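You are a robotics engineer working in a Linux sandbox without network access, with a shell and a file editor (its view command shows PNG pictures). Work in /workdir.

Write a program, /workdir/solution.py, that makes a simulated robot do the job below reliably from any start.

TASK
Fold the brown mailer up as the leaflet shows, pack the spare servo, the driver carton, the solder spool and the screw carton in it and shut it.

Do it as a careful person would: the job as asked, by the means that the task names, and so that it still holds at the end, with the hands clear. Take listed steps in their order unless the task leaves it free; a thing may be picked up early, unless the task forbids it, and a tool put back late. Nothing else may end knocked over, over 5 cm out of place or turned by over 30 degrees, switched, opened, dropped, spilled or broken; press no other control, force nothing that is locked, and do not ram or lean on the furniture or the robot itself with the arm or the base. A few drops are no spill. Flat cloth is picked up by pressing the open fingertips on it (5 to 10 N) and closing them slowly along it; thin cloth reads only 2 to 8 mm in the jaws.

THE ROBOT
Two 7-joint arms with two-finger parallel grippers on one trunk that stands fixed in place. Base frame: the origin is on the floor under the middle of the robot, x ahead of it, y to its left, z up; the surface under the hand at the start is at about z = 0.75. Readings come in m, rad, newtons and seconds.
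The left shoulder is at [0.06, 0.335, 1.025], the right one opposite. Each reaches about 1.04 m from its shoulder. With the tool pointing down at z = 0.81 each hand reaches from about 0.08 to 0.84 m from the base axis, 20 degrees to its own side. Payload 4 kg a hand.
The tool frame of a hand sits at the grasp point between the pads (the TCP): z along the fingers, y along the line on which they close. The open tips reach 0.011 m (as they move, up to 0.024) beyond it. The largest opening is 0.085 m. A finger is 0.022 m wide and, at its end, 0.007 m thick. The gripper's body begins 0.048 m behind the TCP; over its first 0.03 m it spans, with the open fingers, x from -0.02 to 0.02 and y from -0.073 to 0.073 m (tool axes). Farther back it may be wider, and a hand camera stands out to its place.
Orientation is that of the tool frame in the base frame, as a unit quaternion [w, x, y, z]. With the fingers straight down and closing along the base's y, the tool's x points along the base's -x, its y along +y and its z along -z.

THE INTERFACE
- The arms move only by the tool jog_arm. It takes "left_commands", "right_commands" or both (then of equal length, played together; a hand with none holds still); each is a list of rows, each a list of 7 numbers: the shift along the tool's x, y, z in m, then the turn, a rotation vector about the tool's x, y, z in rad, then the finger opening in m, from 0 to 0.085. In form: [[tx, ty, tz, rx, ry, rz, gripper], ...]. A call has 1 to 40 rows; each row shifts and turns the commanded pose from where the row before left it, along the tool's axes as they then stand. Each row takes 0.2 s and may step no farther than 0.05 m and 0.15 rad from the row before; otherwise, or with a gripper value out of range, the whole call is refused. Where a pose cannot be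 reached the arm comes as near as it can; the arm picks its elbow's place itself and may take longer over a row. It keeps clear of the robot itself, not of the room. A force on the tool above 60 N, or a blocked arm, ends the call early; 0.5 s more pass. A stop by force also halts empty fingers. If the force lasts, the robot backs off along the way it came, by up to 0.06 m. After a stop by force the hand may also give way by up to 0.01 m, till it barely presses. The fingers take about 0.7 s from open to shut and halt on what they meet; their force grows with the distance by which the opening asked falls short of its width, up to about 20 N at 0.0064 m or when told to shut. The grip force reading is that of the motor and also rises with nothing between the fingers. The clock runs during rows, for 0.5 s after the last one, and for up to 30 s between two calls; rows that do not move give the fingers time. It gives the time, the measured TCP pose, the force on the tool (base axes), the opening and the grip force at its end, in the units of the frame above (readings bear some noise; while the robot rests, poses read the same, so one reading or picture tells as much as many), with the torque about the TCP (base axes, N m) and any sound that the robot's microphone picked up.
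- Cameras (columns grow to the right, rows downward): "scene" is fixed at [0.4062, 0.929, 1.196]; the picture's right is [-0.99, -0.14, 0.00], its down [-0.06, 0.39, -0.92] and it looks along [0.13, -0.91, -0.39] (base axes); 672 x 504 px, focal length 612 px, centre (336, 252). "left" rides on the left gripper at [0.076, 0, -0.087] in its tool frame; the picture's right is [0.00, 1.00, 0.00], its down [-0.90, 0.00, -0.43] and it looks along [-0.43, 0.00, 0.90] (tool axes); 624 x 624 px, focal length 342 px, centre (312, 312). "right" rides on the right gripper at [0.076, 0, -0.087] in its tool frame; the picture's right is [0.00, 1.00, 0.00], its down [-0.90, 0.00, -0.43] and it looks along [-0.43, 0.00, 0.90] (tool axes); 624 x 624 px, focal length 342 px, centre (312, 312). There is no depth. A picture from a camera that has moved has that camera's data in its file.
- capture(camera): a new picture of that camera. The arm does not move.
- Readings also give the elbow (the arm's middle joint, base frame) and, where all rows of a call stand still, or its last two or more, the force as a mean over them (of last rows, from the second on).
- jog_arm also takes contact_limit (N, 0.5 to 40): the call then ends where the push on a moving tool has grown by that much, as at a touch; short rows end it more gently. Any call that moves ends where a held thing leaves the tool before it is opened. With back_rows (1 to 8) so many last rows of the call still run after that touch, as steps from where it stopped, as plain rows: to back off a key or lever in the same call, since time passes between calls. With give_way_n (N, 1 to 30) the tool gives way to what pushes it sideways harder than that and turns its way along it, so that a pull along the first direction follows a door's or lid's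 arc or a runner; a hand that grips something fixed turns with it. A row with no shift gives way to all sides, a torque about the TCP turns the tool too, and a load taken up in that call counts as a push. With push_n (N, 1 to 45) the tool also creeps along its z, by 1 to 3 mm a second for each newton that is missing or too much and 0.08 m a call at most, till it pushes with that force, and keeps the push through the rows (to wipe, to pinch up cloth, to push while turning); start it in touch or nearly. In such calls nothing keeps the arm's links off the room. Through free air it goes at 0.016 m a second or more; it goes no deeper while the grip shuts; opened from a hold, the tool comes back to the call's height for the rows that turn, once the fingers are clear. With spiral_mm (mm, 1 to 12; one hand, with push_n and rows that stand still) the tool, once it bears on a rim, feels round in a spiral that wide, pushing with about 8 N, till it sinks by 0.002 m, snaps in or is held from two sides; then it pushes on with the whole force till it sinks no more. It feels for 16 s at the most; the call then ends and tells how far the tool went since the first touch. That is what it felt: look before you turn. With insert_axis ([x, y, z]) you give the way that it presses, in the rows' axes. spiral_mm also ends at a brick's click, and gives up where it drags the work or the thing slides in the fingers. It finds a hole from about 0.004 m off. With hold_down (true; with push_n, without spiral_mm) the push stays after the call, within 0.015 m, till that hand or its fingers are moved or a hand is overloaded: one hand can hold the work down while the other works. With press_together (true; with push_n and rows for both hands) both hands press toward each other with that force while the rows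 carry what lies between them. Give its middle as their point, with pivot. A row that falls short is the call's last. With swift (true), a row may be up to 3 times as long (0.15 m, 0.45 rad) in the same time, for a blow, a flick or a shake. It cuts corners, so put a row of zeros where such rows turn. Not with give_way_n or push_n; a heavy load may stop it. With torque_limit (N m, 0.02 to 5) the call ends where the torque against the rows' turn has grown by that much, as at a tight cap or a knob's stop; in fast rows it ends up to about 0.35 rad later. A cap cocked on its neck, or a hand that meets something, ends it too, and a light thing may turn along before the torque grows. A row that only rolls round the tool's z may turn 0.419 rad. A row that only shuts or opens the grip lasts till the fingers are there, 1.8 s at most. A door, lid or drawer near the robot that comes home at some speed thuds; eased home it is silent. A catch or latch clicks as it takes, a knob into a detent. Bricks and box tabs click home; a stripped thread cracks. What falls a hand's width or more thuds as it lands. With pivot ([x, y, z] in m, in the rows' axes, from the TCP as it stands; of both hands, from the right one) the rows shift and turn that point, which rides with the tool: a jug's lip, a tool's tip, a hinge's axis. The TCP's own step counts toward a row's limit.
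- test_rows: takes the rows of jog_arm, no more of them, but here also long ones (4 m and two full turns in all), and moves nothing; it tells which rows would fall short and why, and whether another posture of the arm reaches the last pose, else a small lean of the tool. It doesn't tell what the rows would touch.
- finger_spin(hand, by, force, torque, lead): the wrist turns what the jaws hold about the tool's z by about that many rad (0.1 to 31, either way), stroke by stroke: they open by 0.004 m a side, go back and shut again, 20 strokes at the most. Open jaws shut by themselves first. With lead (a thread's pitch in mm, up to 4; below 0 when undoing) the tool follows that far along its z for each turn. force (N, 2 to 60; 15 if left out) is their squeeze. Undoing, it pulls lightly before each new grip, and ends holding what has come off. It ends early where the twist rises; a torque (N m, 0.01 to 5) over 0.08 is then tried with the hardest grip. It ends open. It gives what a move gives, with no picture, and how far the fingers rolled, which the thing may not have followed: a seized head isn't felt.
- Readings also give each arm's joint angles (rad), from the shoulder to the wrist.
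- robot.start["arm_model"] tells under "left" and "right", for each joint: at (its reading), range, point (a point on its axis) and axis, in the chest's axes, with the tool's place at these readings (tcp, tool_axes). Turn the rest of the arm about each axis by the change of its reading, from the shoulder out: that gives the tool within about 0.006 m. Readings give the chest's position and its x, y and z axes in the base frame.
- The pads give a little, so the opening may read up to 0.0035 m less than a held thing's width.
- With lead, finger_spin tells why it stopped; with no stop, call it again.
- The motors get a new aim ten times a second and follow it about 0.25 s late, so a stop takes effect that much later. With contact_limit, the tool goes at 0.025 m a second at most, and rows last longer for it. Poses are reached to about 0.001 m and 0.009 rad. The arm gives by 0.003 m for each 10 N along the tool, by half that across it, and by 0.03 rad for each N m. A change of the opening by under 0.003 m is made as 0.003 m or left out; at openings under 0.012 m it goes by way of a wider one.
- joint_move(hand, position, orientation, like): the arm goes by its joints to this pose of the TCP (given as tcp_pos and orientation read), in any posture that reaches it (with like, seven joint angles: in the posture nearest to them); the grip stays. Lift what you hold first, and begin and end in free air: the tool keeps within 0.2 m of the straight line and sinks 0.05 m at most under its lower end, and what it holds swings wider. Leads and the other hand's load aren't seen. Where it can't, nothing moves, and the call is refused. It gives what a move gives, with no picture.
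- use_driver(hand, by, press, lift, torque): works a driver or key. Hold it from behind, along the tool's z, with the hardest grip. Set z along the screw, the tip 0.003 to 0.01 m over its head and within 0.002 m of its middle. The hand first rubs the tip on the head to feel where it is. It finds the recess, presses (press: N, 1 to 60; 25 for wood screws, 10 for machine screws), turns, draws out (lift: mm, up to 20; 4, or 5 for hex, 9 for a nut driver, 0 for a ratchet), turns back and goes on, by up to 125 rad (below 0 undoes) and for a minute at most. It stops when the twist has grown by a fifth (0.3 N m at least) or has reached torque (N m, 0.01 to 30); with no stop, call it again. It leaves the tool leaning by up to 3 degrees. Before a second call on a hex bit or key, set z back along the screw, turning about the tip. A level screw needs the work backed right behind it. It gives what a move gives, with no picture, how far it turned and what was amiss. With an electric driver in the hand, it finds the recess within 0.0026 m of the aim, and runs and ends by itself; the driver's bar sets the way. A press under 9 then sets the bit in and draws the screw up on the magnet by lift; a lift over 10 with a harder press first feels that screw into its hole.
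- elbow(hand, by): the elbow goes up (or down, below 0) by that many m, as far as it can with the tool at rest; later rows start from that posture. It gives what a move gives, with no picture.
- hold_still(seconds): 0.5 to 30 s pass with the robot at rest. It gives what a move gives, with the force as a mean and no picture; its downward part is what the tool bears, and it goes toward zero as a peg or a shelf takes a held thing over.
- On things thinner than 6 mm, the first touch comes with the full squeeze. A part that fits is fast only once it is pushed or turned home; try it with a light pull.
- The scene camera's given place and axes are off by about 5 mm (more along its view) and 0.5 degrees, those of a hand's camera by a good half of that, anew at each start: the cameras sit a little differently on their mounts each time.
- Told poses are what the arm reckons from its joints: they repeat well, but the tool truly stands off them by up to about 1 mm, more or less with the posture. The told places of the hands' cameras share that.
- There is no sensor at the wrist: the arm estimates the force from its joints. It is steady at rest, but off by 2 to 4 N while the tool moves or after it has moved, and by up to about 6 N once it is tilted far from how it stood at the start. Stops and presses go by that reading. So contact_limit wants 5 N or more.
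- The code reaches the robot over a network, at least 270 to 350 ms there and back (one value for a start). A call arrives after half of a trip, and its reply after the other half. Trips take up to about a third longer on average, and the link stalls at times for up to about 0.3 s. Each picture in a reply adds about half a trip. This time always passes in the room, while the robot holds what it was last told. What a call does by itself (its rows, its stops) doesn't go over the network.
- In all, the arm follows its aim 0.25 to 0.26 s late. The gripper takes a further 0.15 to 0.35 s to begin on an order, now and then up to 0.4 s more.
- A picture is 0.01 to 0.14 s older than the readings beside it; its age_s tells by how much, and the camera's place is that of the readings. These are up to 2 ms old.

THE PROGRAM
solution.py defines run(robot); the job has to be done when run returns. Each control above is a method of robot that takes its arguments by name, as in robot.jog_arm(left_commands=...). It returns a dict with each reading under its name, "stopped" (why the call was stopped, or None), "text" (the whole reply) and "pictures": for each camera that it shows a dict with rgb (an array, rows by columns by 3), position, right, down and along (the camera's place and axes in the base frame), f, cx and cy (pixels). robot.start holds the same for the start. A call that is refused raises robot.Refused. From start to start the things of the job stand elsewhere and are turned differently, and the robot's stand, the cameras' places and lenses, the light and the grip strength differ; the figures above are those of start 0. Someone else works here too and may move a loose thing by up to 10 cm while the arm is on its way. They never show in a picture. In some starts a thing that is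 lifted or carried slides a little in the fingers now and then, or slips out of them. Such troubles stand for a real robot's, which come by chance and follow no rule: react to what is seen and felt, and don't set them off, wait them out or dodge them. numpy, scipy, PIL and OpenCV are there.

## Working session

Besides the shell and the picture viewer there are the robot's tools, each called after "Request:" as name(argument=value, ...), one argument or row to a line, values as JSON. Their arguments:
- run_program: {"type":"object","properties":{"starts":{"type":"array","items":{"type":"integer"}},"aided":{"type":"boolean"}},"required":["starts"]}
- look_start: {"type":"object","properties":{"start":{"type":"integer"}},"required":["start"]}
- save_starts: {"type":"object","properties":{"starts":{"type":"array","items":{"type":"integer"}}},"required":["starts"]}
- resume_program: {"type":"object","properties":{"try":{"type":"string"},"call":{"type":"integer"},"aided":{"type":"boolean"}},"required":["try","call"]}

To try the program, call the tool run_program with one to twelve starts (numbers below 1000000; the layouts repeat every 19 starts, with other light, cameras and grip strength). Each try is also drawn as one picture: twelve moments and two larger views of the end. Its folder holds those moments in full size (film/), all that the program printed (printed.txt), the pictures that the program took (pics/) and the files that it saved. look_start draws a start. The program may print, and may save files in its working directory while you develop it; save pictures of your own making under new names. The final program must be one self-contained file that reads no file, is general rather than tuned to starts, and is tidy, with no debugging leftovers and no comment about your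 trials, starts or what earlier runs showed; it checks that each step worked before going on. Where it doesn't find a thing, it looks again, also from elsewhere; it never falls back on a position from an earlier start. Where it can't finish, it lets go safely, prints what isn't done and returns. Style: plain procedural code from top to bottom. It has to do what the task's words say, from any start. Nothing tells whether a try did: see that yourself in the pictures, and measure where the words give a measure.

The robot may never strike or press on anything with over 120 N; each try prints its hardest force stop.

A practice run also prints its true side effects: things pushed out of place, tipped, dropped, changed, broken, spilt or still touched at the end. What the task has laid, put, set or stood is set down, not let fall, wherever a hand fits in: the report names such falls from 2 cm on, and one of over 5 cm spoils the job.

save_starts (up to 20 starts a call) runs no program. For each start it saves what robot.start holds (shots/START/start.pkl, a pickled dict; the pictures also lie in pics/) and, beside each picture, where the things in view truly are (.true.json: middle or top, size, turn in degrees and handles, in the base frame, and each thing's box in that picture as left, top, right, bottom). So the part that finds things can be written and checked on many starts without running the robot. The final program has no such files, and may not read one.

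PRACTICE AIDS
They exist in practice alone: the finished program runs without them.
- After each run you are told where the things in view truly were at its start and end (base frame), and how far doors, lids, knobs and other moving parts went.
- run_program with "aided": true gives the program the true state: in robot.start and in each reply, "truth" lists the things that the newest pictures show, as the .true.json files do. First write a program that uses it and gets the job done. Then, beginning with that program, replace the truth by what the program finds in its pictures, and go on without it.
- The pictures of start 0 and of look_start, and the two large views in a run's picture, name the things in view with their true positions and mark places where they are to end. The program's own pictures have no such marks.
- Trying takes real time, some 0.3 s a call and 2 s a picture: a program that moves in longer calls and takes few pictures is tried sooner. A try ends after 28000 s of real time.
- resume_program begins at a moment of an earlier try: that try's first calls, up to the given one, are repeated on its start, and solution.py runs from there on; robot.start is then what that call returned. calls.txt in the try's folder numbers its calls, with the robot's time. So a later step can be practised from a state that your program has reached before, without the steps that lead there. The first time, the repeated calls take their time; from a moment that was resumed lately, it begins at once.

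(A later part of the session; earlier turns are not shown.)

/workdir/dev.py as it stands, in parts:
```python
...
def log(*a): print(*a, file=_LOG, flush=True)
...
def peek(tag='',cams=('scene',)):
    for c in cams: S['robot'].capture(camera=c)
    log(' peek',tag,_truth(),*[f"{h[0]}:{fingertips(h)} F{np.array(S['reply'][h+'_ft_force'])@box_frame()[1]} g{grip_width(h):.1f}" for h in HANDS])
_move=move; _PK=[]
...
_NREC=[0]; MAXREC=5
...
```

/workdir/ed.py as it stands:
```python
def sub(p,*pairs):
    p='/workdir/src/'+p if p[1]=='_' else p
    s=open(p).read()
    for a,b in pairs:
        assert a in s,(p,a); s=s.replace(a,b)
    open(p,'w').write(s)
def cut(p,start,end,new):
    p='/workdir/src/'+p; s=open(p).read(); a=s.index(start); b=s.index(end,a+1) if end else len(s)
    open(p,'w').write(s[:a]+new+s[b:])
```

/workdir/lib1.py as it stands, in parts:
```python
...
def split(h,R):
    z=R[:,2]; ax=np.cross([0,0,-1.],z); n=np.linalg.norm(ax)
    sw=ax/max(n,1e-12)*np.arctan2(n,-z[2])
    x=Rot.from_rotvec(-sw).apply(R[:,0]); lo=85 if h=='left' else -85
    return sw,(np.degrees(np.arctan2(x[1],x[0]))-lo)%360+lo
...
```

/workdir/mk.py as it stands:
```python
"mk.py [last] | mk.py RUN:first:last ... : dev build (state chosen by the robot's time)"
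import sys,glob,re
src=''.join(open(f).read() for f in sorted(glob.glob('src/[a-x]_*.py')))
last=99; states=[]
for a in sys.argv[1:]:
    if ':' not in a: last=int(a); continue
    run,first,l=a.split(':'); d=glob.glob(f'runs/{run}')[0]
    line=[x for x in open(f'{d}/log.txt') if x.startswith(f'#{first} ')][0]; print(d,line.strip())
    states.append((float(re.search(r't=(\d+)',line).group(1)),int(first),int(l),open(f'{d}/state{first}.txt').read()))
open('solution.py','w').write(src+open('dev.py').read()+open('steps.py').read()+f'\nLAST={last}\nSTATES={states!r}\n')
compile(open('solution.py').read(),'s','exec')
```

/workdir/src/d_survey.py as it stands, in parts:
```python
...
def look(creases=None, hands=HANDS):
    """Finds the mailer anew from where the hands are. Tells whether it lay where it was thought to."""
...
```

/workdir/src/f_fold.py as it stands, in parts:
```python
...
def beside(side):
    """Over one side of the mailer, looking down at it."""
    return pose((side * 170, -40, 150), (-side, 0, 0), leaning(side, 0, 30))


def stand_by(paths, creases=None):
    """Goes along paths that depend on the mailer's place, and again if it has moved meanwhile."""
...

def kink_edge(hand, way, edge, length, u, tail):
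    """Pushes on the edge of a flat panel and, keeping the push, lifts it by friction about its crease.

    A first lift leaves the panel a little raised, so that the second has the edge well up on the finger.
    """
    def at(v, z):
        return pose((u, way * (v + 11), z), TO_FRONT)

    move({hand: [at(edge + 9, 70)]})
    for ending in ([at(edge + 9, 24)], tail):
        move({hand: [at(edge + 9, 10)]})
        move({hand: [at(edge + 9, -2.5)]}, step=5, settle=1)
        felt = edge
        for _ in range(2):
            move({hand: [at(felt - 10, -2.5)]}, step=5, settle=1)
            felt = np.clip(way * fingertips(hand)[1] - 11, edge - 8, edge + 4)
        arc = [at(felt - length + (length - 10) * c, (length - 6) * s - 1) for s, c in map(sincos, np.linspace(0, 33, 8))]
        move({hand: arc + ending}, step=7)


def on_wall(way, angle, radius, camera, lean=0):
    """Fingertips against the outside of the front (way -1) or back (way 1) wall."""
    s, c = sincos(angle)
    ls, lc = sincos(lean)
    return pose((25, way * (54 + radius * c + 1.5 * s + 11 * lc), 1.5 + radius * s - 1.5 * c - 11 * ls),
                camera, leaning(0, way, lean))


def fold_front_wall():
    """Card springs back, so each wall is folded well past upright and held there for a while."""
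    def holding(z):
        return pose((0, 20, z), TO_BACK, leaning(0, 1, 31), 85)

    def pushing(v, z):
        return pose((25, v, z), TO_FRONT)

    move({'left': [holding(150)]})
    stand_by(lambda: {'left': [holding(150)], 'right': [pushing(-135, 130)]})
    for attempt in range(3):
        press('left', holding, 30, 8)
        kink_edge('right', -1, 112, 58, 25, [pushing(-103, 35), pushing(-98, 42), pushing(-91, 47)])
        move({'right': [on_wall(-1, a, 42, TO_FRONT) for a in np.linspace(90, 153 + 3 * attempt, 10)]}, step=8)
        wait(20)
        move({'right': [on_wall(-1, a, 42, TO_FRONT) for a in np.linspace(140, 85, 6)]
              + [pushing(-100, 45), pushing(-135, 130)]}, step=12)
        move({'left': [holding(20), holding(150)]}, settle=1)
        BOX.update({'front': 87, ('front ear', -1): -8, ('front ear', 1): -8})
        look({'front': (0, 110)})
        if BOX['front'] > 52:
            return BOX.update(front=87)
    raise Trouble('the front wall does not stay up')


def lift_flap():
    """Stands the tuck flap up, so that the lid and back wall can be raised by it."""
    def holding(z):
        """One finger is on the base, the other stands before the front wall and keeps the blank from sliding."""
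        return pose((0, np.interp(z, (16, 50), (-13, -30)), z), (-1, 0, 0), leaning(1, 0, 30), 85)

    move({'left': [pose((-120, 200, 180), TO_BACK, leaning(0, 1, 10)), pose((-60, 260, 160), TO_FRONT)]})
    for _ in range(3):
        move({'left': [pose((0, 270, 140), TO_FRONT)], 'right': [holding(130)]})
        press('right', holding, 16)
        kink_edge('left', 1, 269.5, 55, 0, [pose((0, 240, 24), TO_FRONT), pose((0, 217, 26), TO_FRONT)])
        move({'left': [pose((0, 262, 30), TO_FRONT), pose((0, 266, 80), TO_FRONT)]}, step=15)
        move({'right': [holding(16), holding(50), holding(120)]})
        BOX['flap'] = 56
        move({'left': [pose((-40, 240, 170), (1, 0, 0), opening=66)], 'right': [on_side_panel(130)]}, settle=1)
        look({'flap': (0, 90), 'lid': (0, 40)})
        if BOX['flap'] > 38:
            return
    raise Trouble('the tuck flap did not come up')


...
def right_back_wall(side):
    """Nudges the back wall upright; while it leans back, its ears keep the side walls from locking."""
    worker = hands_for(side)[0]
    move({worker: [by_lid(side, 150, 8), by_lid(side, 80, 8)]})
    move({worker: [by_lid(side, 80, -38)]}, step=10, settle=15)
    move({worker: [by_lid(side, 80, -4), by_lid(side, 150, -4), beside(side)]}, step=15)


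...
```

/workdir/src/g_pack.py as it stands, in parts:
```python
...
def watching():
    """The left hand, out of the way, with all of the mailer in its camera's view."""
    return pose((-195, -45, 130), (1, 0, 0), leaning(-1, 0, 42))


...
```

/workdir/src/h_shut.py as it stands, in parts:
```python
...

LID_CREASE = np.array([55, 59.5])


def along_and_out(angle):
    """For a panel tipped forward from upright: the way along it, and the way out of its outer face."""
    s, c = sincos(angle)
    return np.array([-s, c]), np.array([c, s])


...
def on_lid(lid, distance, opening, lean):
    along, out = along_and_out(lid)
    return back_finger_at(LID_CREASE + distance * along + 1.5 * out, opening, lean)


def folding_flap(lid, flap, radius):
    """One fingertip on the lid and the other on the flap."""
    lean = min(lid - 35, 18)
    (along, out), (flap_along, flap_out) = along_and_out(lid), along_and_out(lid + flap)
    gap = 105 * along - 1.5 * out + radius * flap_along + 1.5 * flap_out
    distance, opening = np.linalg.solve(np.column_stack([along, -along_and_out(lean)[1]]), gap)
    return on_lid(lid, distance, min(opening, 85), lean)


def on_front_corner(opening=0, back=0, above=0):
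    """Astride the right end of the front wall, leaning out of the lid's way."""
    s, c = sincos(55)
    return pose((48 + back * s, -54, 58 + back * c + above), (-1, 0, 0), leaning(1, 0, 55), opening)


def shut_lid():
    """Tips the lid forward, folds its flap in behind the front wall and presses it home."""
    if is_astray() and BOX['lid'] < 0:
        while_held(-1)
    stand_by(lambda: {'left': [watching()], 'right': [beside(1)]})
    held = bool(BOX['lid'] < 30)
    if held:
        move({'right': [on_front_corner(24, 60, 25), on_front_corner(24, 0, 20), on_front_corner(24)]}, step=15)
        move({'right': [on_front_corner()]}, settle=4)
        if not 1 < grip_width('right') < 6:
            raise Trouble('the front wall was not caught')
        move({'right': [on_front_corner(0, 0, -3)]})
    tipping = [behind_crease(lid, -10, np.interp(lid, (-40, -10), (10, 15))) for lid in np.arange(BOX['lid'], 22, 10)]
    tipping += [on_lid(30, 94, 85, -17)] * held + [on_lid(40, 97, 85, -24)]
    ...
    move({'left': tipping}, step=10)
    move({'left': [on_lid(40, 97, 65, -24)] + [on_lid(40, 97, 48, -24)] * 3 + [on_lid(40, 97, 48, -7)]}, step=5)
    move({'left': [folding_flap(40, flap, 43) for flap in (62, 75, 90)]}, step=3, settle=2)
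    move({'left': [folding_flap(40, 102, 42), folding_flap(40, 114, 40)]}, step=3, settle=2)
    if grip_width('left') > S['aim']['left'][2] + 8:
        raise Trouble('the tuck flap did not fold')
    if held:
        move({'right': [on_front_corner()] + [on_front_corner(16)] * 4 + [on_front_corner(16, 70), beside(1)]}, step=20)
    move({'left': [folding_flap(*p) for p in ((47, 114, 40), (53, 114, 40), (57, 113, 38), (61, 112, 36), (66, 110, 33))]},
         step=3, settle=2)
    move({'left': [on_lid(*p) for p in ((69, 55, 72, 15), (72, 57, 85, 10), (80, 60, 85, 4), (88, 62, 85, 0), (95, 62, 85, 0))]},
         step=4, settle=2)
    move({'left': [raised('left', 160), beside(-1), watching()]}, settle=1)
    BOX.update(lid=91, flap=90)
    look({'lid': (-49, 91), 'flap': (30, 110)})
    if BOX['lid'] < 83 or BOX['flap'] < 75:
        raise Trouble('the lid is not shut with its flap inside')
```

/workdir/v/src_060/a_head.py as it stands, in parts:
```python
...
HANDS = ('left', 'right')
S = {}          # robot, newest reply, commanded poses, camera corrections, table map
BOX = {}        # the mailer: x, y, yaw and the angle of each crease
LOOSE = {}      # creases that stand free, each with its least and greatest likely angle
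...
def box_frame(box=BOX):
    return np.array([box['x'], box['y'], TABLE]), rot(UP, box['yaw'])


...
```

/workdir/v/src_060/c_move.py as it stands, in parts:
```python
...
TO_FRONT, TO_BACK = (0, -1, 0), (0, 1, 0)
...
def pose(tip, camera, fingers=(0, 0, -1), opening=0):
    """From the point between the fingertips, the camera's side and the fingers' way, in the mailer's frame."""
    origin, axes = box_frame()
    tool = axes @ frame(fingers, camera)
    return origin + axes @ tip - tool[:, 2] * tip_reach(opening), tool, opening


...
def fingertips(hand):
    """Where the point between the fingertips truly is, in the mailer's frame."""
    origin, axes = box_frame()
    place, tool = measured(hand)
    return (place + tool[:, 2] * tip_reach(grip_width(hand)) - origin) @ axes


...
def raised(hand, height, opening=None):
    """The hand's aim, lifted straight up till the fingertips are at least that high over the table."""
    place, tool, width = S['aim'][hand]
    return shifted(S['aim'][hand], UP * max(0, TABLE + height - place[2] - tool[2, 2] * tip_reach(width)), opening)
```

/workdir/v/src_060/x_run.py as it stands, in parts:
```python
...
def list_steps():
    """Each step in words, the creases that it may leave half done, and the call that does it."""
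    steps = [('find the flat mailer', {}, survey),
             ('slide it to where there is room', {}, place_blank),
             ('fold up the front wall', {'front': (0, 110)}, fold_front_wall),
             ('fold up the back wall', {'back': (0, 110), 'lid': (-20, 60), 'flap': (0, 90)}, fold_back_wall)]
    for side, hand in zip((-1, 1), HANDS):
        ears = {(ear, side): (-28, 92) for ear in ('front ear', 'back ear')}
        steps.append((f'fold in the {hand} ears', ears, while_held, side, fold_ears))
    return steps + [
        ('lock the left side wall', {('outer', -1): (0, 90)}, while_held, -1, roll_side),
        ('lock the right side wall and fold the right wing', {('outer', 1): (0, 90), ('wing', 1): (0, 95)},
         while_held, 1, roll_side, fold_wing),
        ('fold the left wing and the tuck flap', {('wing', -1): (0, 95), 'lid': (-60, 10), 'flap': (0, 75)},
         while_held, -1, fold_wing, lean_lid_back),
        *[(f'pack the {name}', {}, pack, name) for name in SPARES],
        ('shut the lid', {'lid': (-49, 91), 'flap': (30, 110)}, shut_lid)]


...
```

```bash
cd /workdir && python3 - <<'E'
from ed import sub,cut
cut('f_fold.py','def kink_edge(','def on_wall(','''def kink_edge(hand, way, crease, length, u, tail):
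    """Pushes on the edge of a flat panel and, keeping the push, lifts it by friction about its crease.

    A first lift leaves the panel a little raised, so that the second has the edge well up on the finger.
    That one goes on through the tail's points (distance from the crease, height).
    """
    def at(out, z):
        return pose((u, way * (crease + slid + out + 11), z), TO_FRONT)

    def arc():
        return [at((length - 15) * c, (length - 6) * s - 1) for s, c in map(sincos, np.linspace(0, 33, 8))]

    slid = 0
    move({hand: [at(length + 9, 70), at(length + 9, 10)]})
    move({hand: [at(length + 9, -2.5)]}, step=5, settle=1)
    for _ in range(3):
        move({hand: [at(length - 15, -2.5)]}, step=5, settle=1)
        slid = np.clip(way * fingertips(hand)[1] - 11 - crease - length, -16, 4)
    move({hand: arc() + [at(length + 16, 24), at(length + 16, 5), at(length + 10, -1.5), at(length - 15, -1.5)]}, step=7, settle=2)
    move({hand: arc() + [at(*point) for point in tail]}, step=7)


''')
sub('f_fold.py',("kink_edge('right', -1, 112, 58, 25, [pushing(-103, 35), pushing(-98, 42), pushing(-91, 47)])","kink_edge('right', -1, 54, 58, 25, [(34, 35), (31, 42), (26, 47)])"),
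("kink_edge('left', 1, 269.5, 55, 0, [pose((0, 240, 24), TO_FRONT), pose((0, 217, 26), TO_FRONT)])","kink_edge('left', 1, 214.5, 55, 0, [(22, 24), (0, 26)])"),
("""    for _ in range(3):
        right_back_wall(side)
""","""    for _ in range(3):
        if ('outer', -side) not in LOOSE:
            right_back_wall(side)
"""))
cut('h_shut.py','def folding_flap(','def on_front_corner(','''def folding_flap(lid, flap, radius):
    """One fingertip on the lid and the other on the flap, a radius from its crease."""
    lean = min(lid - 35, 18)
    (along, out), (flap_along, flap_out) = along_and_out(lid), along_and_out(lid + flap)
    gap = 105 * along - 1.5 * out + radius * flap_along + 1.5 * flap_out
    distance, opening = np.linalg.solve(np.column_stack([along, -along_and_out(lean)[1]]), gap)
    return on_lid(lid, distance, min(opening, 85), lean)


''')
s=open('src/h_shut.py').read()
a=s.index("    move({'left': [folding_flap(*p) for p in ((47"); b=s.index("    move({'left': [raised('left', 160)")
s=s[:a]+"""    move({'left': [folding_flap(*point) for point in TUCKING]}, step=3, settle=2)
    move({'left': [on_lid(lid, 64, opening, lean) for lid, opening, lean in PRESSING]}, step=4, settle=2)
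"""+s[b:]
s=s.replace("LID_CREASE = np.array([55, 59.5])\n","""LID_CREASE = np.array([55, 59.5])
# Lid, flap and radius, such that the back finger keeps its place on the lid and does not drag the mailer.
TUCKING = [(47, 116, 39), (53, 116, 38), (58, 116, 35), (62, 115, 32), (66, 112, 29), (70, 107, 26.5), (73, 104, 24.5)]
# Lid, opening and lean, once the flap is well inside.
PRESSING = [(74, 60, 12), (76, 80, 7), (81, 85, 3), (88, 85, 0), (95, 85, 0)]
""")
s=s.replace("stand_by(lambda: {'left': [watching()], 'right': [beside(1)]})\n","LOOSE.update(lid=(-60, 91), flap=(30, 110))\n    stand_by(lambda: {'left': [watching()], 'right': [beside(1)]})\n").replace("    look({'lid': (-49, 91), 'flap': (30, 110)})","    look()")
open('src/h_shut.py','w').write(s)
sub('x_run.py',("{'lid': (-49, 91), 'flap': (30, 110)}, shut_lid","{}, shut_lid"))
E
sed -n '/^def shut_lid/,$p' src/h_shut.py
cat > steps.py <<'E'
AFTER=''; MAXREC=4
_ff=folding_flap
def folding_flap(lid,flap,r):
    if S.get('spoil') and lid>45 and not _NREC[0]: return _ff(lid,80,40)
    return _ff(lid,flap,r)
_sv=survey
def survey():
    _sv(); S['spoil']=abs(BOX['yaw']+132)<4
def move(paths,*a,**k):
    import sys
    f=sys._getframe(1); n=f.f_code.co_name; _move(paths,*a,**k); ln=f.f_lineno-f.f_code.co_firstlineno
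    if n=='kink_edge' and ln>15: log(f'  k{ln}',*[f"{fingertips(h)[1:]} F{(S['reply'][h+'_ft_force']@box_frame()[1])[1:]}" for h in HANDS])
    if n=='shut_lid' and ln in(24,25): peek(f'shut{ln}')
E
python3 - <<'E'
s=open('/workdir/src/h_shut.py').read().split('\n'); i=[k for k,l in enumerate(s) if l.startswith('def shut_lid')][0]
print([(k-i,l[:40]) for k,l in enumerate(s) if 'in TUCKING' in l or 'in PRESSING' in l])
E
python3 mk.py
```

```text
def shut_lid():
    """Tips the lid forward, folds its flap in behind the front wall and presses it home."""
    if is_astray() and BOX['lid'] < 0:
        while_held(-1)
    LOOSE.update(lid=(-60, 91), flap=(30, 110))
    stand_by(lambda: {'left': [watching()], 'right': [beside(1)]})
    held = bool(BOX['lid'] < 30)
    if held:
        move({'right': [on_front_corner(24, 60, 25), on_front_corner(24, 0, 20), on_front_corner(24)]}, step=15)
        move({'right': [on_front_corner()]}, settle=4)
        if not 1 < grip_width('right') < 6:
            raise Trouble('the front wall was not caught')
        move({'right': [on_front_corner(0, 0, -3)]})
    tipping = [behind_crease(lid, -10, np.interp(lid, (-40, -10), (10, 15))) for lid in np.arange(BOX['lid'], 22, 10)]
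    tipping += [on_lid(30, 94, 85, -17)] * held + [on_lid(40, 97, 85, -24)]
    move({'left': [pose((-170, 40, 250), (1, 0, 0), opening=85), shifted(tipping[0], (0, 20, 70)), shifted(tipping[0], (0, 20, 0))]})
    move({'left': tipping}, step=10)
    move({'left': [on_lid(40, 97, 65, -24)] + [on_lid(40, 97, 48, -24)] * 3 + [on_lid(40, 97, 48, -7)]}, step=5)
    move({'left': [folding_flap(40, flap, 43) for flap in (62, 75, 90)]}, step=3, settle=2)
    move({'left': [folding_flap(40, 102, 42), folding_flap(40, 114, 40)]}, step=3, settle=2)
    if grip_width('left') > S['aim']['left'][2] + 8:
        raise Trouble('the tuck flap did not fold')
    if held:
        move({'right': [on_front_corner()] + [on_front_corner(16)] * 4 + [on_front_corner(16, 70), beside(1)]}, step=20)
    move({'left': [folding_flap(*point) for point in TUCKING]}, step=3, settle=2)
    move({'left': [on_lid(lid, 64, opening, lean) for lid, opening, lean in PRESSING]}, step=4, settle=2)
    move({'left': [raised('left', 160), beside(-1), watching()]}, settle=1)
    BOX.update(lid=91, flap=90)
    look()
    if BOX['lid'] < 83 or BOX['flap'] < 75:
        raise Trouble('the lid is not shut with its flap inside')
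[(24, "    move({'left': [folding_flap(*point) "), (25, "    move({'left': [on_lid(lid, 64, openi")]
```

```bash
cd /workdir && ls && wc -l src/*.py && cat steps.py && diff steps.py steps0.py; cat sm.sh
```

```text
dev.py
e.py
ed.py
kin.py
lg.py
lib0.py
lib1.py
mk.py
model.py
ops.py
ops2.py
pics
pr.sh
runs
sheet.py
shots
sm.sh
solution.py
src
start0
steps.py
steps0.py
tools.py
v
  121 src/a_head.py
  155 src/b_vis.py
  148 src/c_move.py
  151 src/d_survey.py
  118 src/e_place.py
  363 src/f_fold.py
  166 src/g_pack.py
   79 src/h_shut.py
   79 src/x_run.py
 1380 total
AFTER=''; MAXREC=4
_ff=folding_flap
def folding_flap(lid,flap,r):
    if S.get('spoil') and lid>45 and not _NREC[0]: return _ff(lid,80,40)
    return _ff(lid,flap,r)
_sv=survey
def survey():
    _sv(); S['spoil']=abs(BOX['yaw']+132)<4
def move(paths,*a,**k):
    import sys
    f=sys._getframe(1); n=f.f_code.co_name; _move(paths,*a,**k); ln=f.f_lineno-f.f_code.co_firstlineno
    if n=='kink_edge' and ln>15: log(f'  k{ln}',*[f"{fingertips(h)[1:]} F{(S['reply'][h+'_ft_force']@box_frame()[1])[1:]}" for h in HANDS])
    if n=='shut_lid' and ln in(24,25): peek(f'shut{ln}')
1,13c1
< AFTER=''; MAXREC=4
< _ff=folding_flap
< def folding_flap(lid,flap,r):
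<     if S.get('spoil') and lid>45 and not _NREC[0]: return _ff(lid,80,40)
<     return _ff(lid,flap,r)
< _sv=survey
< def survey():
<     _sv(); S['spoil']=abs(BOX['yaw']+132)<4
< def move(paths,*a,**k):
<     import sys
<     f=sys._getframe(1); n=f.f_code.co_name; _move(paths,*a,**k); ln=f.f_lineno-f.f_code.co_firstlineno
<     if n=='kink_edge' and ln>15: log(f'  k{ln}',*[f"{fingertips(h)[1:]} F{(S['reply'][h+'_ft_force']@box_frame()[1])[1:]}" for h in HANDS])
<     if n=='shut_lid' and ln in(24,25): peek(f'shut{ln}')
---
> AFTER=''
for d in $(ls -d runs/$1_start* | sort -t t -k3 -n); do echo -n "${d##*start}: "; grep -E "^#|TROUBLE|!!|END|ELBOW" $d/log.txt | grep -v "heard: click" | cut -c1-110 | sed -E 's/^(#[0-9]+) .* t=/\1:/; s/ +!!([0-9]+) stopped in row [0-9]+ \((.).*LTT/L\2/; s/<run_path>.Trouble: //' | tr '\n' ' ' | cut -c1-${2:-330}; echo; done
```

```bash
cd /workdir && cat src/a_head.py src/x_run.py src/h_shut.py
```

```text
"""Fold the brown mailer, pack four spares in it and shut it.

Lengths are in mm and angles in degrees. The mailer's own frame has u along its
long side, v toward the lid and z up; it is worked on with the lid away from the robot.
"""
import re

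import cv2
import numpy as np
from scipy.optimize import least_squares
from scipy.sparse import csr_matrix
from scipy.sparse.csgraph import dijkstra
from scipy.spatial.transform import Rotation

TABLE = 750.0
UP = np.array([0.0, 0.0, 1.0])
HANDS = ('left', 'right')

S = {}          # robot, newest reply, commanded poses, camera corrections, table map
BOX = {}        # the mailer: x, y, yaw and the angle of each crease
LOOSE = {}      # creases that stand free, each with its least and greatest likely angle


# ---------------------------------------------------------------- geometry

def sincos(deg):
    return np.sin(np.radians(deg)), np.cos(np.radians(deg))


def rot(axis, deg):
    x, y, z = np.asarray(axis, float) / np.linalg.norm(axis)
    k = np.array([[0, -z, y], [z, 0, -x], [-y, x, 0]])
    s, c = sincos(deg)
    return np.eye(3) + s * k + (1 - c) * k @ k


def frame(z, x):
    z = np.asarray(z, float) / np.linalg.norm(z)
    x = np.asarray(x, float) - z * (z @ x)
    x /= np.linalg.norm(x)
    return np.column_stack([x, np.cross(z, x), z])


def wrap(deg):
    return (deg + 180) % 360 - 180


def box_frame(box=BOX):
    return np.array([box['x'], box['y'], TABLE]), rot(UP, box['yaw'])


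# ---------------------------------------------------------------- the blank

def mirrored(points, su, sv=1):
    return np.array(points, float) * (su, sv)


def both_halves(points):
    return np.vstack([mirrored(points, 1), mirrored(points, -1)[::-1]])


def blank_panels():
    """Each panel's parent, a point on its crease, the crease's axis and the flat outline."""
    ear = [(80, 57.5), (126.5, 57.5), (130.3, 60), (130.3, 94.5), (104.5, 108.5), (80, 109.5)]
    wing = [(72, 115), (85, 119), (97, 127), (107, 137), (116, 151), (121, 165.5), (121, 193), (72, 211)]
    inner = [(148, 52), (204.8, 49), (204.8, 37), (208, 37), (208, 20), (204.8, 20)]
    panels = {
        'base': (None, None, None, both_halves([(83, -54), (83, 54)])),
        'front': ('base', (0, -54), (-1, 0),
                  both_halves([(4, -102), (10, -107), (11, -112), (81.5, -112), (81.5, -54)])),
        'back': ('base', (0, 54), (1, 0), both_halves([(81.5, 54), (81.5, 112)])),
        'lid': ('back', (0, 112), (1, 0), both_halves([(73.5, 112), (73.5, 216.5)])),
        'flap': ('lid', (0, 216.5), (1, 0),
                 both_halves([(68, 216.5), (68, 248), (65.3, 258), (58, 265.3), (48, 268.2)])),
    }
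    for side in (-1, 1):
        axis = (0, -side)
        panels['front ear', side] = ('front', (side * 80, 0), axis, mirrored(ear, side, -1))
        panels['back ear', side] = ('back', (side * 80, 0), axis, mirrored(ear, side))
        panels['outer', side] = ('base', (side * 83, 0), axis,
                                 mirrored([(83, -55.5), (141, -55.5), (141, 55.5), (83, 55.5)], side))
        panels['top', side] = (('outer', side), (side * 141, 0), axis,
                               mirrored([(141, -53), (148, -53), (148, 53), (141, 53)], side))
        panels['inner', side] = (('top', side), (side * 148, 0), axis,
                                 np.vstack([mirrored(inner, side), mirrored(inner, side, -1)[::-1]]))
        panels['wing', side] = ('lid', (side * 72, 0), axis, mirrored(wing, side))
    return panels


def along_outline(outline, pitch):
    """Points along a closed outline, and the outline's direction at each."""
    points, ways = [], []
    for a, b in zip(outline, np.roll(outline, -1, 0)):
        length = np.linalg.norm(b - a)
        n = int(round(length / pitch))
        points += [a + (b - a) * (k + 0.5) / n for k in range(n)]
        ways += [(b - a) / length] * n
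    return np.array(points), np.array(ways)


def slab(outline, z0, z1):
    """Corners, rim points and points a little farther along the rim of an upright prism."""
    points, ways = along_outline(outline, 6)
    return [np.vstack([np.c_[p, np.full(len(p), z)] for z in (z0, z1)])
            for p in (np.asarray(outline, float), points, points + ways)]


PANELS = blank_panels()
SLABS = {name: slab(panel[3], 0, 3) for name, panel in PANELS.items()}


def mailer_shape(box):
    """The slabs of all panels in the base frame."""
    origin, axes = box_frame(box)
    placed = {'base': (axes, origin)}
    for name, (parent, point, axis, _) in list(PANELS.items())[1:]:
        R, t = placed[parent]
        p, turn = np.array([*point, 1.5]), rot((*axis, 0), box[name])
        placed[name] = (R @ turn, t + R @ (p - turn @ p))
    return [[part @ R.T + t for part in SLABS[name]] for name, (R, t) in placed.items()]



# ---------------------------------------------------------------- the job

def back_off():
    """Sets down what is carried, frees both hands, the upper one first, and takes them up over the mailer."""
    S['aim'] = {hand: (*measured(hand), aim[2]) for hand, aim in S['aim'].items()}
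    if S.pop('carrying', False) and grip_width('right') > 12:
        lower('right', shifted(S['aim']['right'], UP * -fingertips('right')[2]))
    for hand in sorted(HANDS, key=lambda hand: -fingertips(hand)[2]):
        place, tool, opening = S['aim'][hand]
        if grip_width(hand) > opening + 1:
            opening = min(85, grip_width(hand) + 14)
            move({hand: [(place, tool, opening)]}, settle=4)
        if fingertips(hand)[2] < 220:
            move({hand: [(place - 60 * tool[:, 2], tool, opening)]}, step=15)
    move({hand: [raised(hand, 240)] for hand in HANDS})
    move({hand: [table_pose(*path[0][0][:2], 240, 85, lean_and_azimuth(hand, S['aim'][hand][1])[1])] + path
          for hand, path in overhead().items()}, settle=1)


def recover(creases):
    """Clears the hands after a trouble and sees how the mailer stands now."""
    for _ in range(3):
        try:
            if 'room' in S:
                back_off()
                look(creases)
            return
        except (Trouble, S['robot'].Refused):
            continue


def list_steps():
    """Each step in words, the creases that it may leave half done, and the call that does it."""
    steps = [('find the flat mailer', {}, survey),
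             ('slide it to where there is room', {}, place_blank),
             ('fold up the front wall', {'front': (0, 110)}, fold_front_wall),
             ('fold up the back wall', {'back': (0, 110), 'lid': (-20, 60), 'flap': (0, 90)}, fold_back_wall)]
    for side, hand in zip((-1, 1), HANDS):
        ears = {(ear, side): (-28, 92) for ear in ('front ear', 'back ear')}
        steps.append((f'fold in the {hand} ears', ears, while_held, side, fold_ears))
    return steps + [
        ('lock the left side wall', {('outer', -1): (0, 90)}, while_held, -1, roll_side),
        ('lock the right side wall and fold the right wing', {('outer', 1): (0, 90), ('wing', 1): (0, 95)},
         while_held, 1, roll_side, fold_wing),
        ('fold the left wing and the tuck flap', {('wing', -1): (0, 95), 'lid': (-60, 10), 'flap': (0, 75)},
         while_held, -1, fold_wing, lean_lid_back),
        *[(f'pack the {name}', {}, pack, name) for name in SPARES],
        ('shut the lid', {}, shut_lid)]


def work_through(steps):
    """Does the steps in order, trying again after a trouble. Returns those that are left."""
    troubles = 0
    for _ in range(40):
        if not steps or troubles == 4:
            break
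        words, creases, step, *details = steps[0]
        try:
            step(*details)
            steps, troubles = steps[1:], 0
        except (Trouble, S['robot'].Refused) as trouble:
            print(f'While trying to {words}: {trouble}')
            troubles += 1
            recover(creases)
        for side in filter(has_sprung, (-1, 1)):
            del LOOSE['outer', side]
            steps.insert(0, ('lock a side wall again', {('outer', side): (0, 90)}, while_held, side, roll_side))
    return steps


def run(robot):
    for table in (S, BOX, LOOSE):
        table.clear()
    S.update(robot=robot, reply=robot.start)
    BOX.update(dict.fromkeys(PANELS, 0))
    left_over = work_through(list_steps())
    print('Not done: ' + '; '.join(step[0] for step in left_over) if left_over else 'The mailer is folded, packed and shut.')


# ---------------------------------------------------------------- shutting
# Points are (v, z). The left hand's back finger guides the lid while its front finger folds the flap.

LID_CREASE = np.array([55, 59.5])
# Lid, flap and radius, such that the back finger keeps its place on the lid and does not drag the mailer.
TUCKING = [(47, 116, 39), (53, 116, 38), (58, 116, 35), (62, 115, 32), (66, 112, 29), (70, 107, 26.5), (73, 104, 24.5)]
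# Lid, opening and lean, once the flap is well inside.
PRESSING = [(74, 60, 12), (76, 80, 7), (81, 85, 3), (88, 85, 0), (95, 85, 0)]


def along_and_out(angle):
    """For a panel tipped forward from upright: the way along it, and the way out of its outer face."""
    s, c = sincos(angle)
    return np.array([-s, c]), np.array([c, s])


def back_finger_at(point, opening, lean):
    return pose((-20, *(point - opening / 2 * along_and_out(lean)[1])), (1, 0, 0), leaning(0, -1, lean), opening)


def behind_crease(lid, lean, overlap):
    """The back finger reaches down behind the crease between lid and flap."""
    up, out = along_and_out(lean)
    return back_finger_at(LID_CREASE + (2, 0) + 105 * along_and_out(lid)[0] + 1.5 * out - overlap * up, 85, lean)


def on_lid(lid, distance, opening, lean):
    along, out = along_and_out(lid)
    return back_finger_at(LID_CREASE + distance * along + 1.5 * out, opening, lean)


def folding_flap(lid, flap, radius):
    """One fingertip on the lid and the other on the flap, a radius from its crease."""
    lean = min(lid - 35, 18)
    (along, out), (flap_along, flap_out) = along_and_out(lid), along_and_out(lid + flap)
    gap = 105 * along - 1.5 * out + radius * flap_along + 1.5 * flap_out
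    distance, opening = np.linalg.solve(np.column_stack([along, -along_and_out(lean)[1]]), gap)
    return on_lid(lid, distance, min(opening, 85), lean)


def on_front_corner(opening=0, back=0, above=0):
    """Astride the right end of the front wall, leaning out of the lid's way."""
    s, c = sincos(55)
    return pose((48 + back * s, -54, 58 + back * c + above), (-1, 0, 0), leaning(1, 0, 55), opening)


def shut_lid():
    """Tips the lid forward, folds its flap in behind the front wall and presses it home."""
    if is_astray() and BOX['lid'] < 0:
        while_held(-1)
    LOOSE.update(lid=(-60, 91), flap=(30, 110))
    stand_by(lambda: {'left': [watching()], 'right': [beside(1)]})
    held = bool(BOX['lid'] < 30)
    if held:
        move({'right': [on_front_corner(24, 60, 25), on_front_corner(24, 0, 20), on_front_corner(24)]}, step=15)
        move({'right': [on_front_corner()]}, settle=4)
        if not 1 < grip_width('right') < 6:
            raise Trouble('the front wall was not caught')
        move({'right': [on_front_corner(0, 0, -3)]})
    tipping = [behind_crease(lid, -10, np.interp(lid, (-40, -10), (10, 15))) for lid in np.arange(BOX['lid'], 22, 10)]
    tipping += [on_lid(30, 94, 85, -17)] * held + [on_lid(40, 97, 85, -24)]
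    move({'left': [pose((-170, 40, 250), (1, 0, 0), opening=85), shifted(tipping[0], (0, 20, 70)), shifted(tipping[0], (0, 20, 0))]})
    move({'left': tipping}, step=10)
    move({'left': [on_lid(40, 97, 65, -24)] + [on_lid(40, 97, 48, -24)] * 3 + [on_lid(40, 97, 48, -7)]}, step=5)
    move({'left': [folding_flap(40, flap, 43) for flap in (62, 75, 90)]}, step=3, settle=2)
    move({'left': [folding_flap(40, 102, 42), folding_flap(40, 114, 40)]}, step=3, settle=2)
    if grip_width('left') > S['aim']['left'][2] + 8:
        raise Trouble('the tuck flap did not fold')
    if held:
        move({'right': [on_front_corner()] + [on_front_corner(16)] * 4 + [on_front_corner(16, 70), beside(1)]}, step=20)
    move({'left': [folding_flap(*point) for point in TUCKING]}, step=3, settle=2)
    move({'left': [on_lid(lid, 64, opening, lean) for lid, opening, lean in PRESSING]}, step=4, settle=2)
    move({'left': [raised('left', 160), beside(-1), watching()]}, settle=1)
    BOX.update(lid=91, flap=90)
    look()
    if BOX['lid'] < 83 or BOX['flap'] < 75:
        raise Trouble('the lid is not shut with its flap inside')
```

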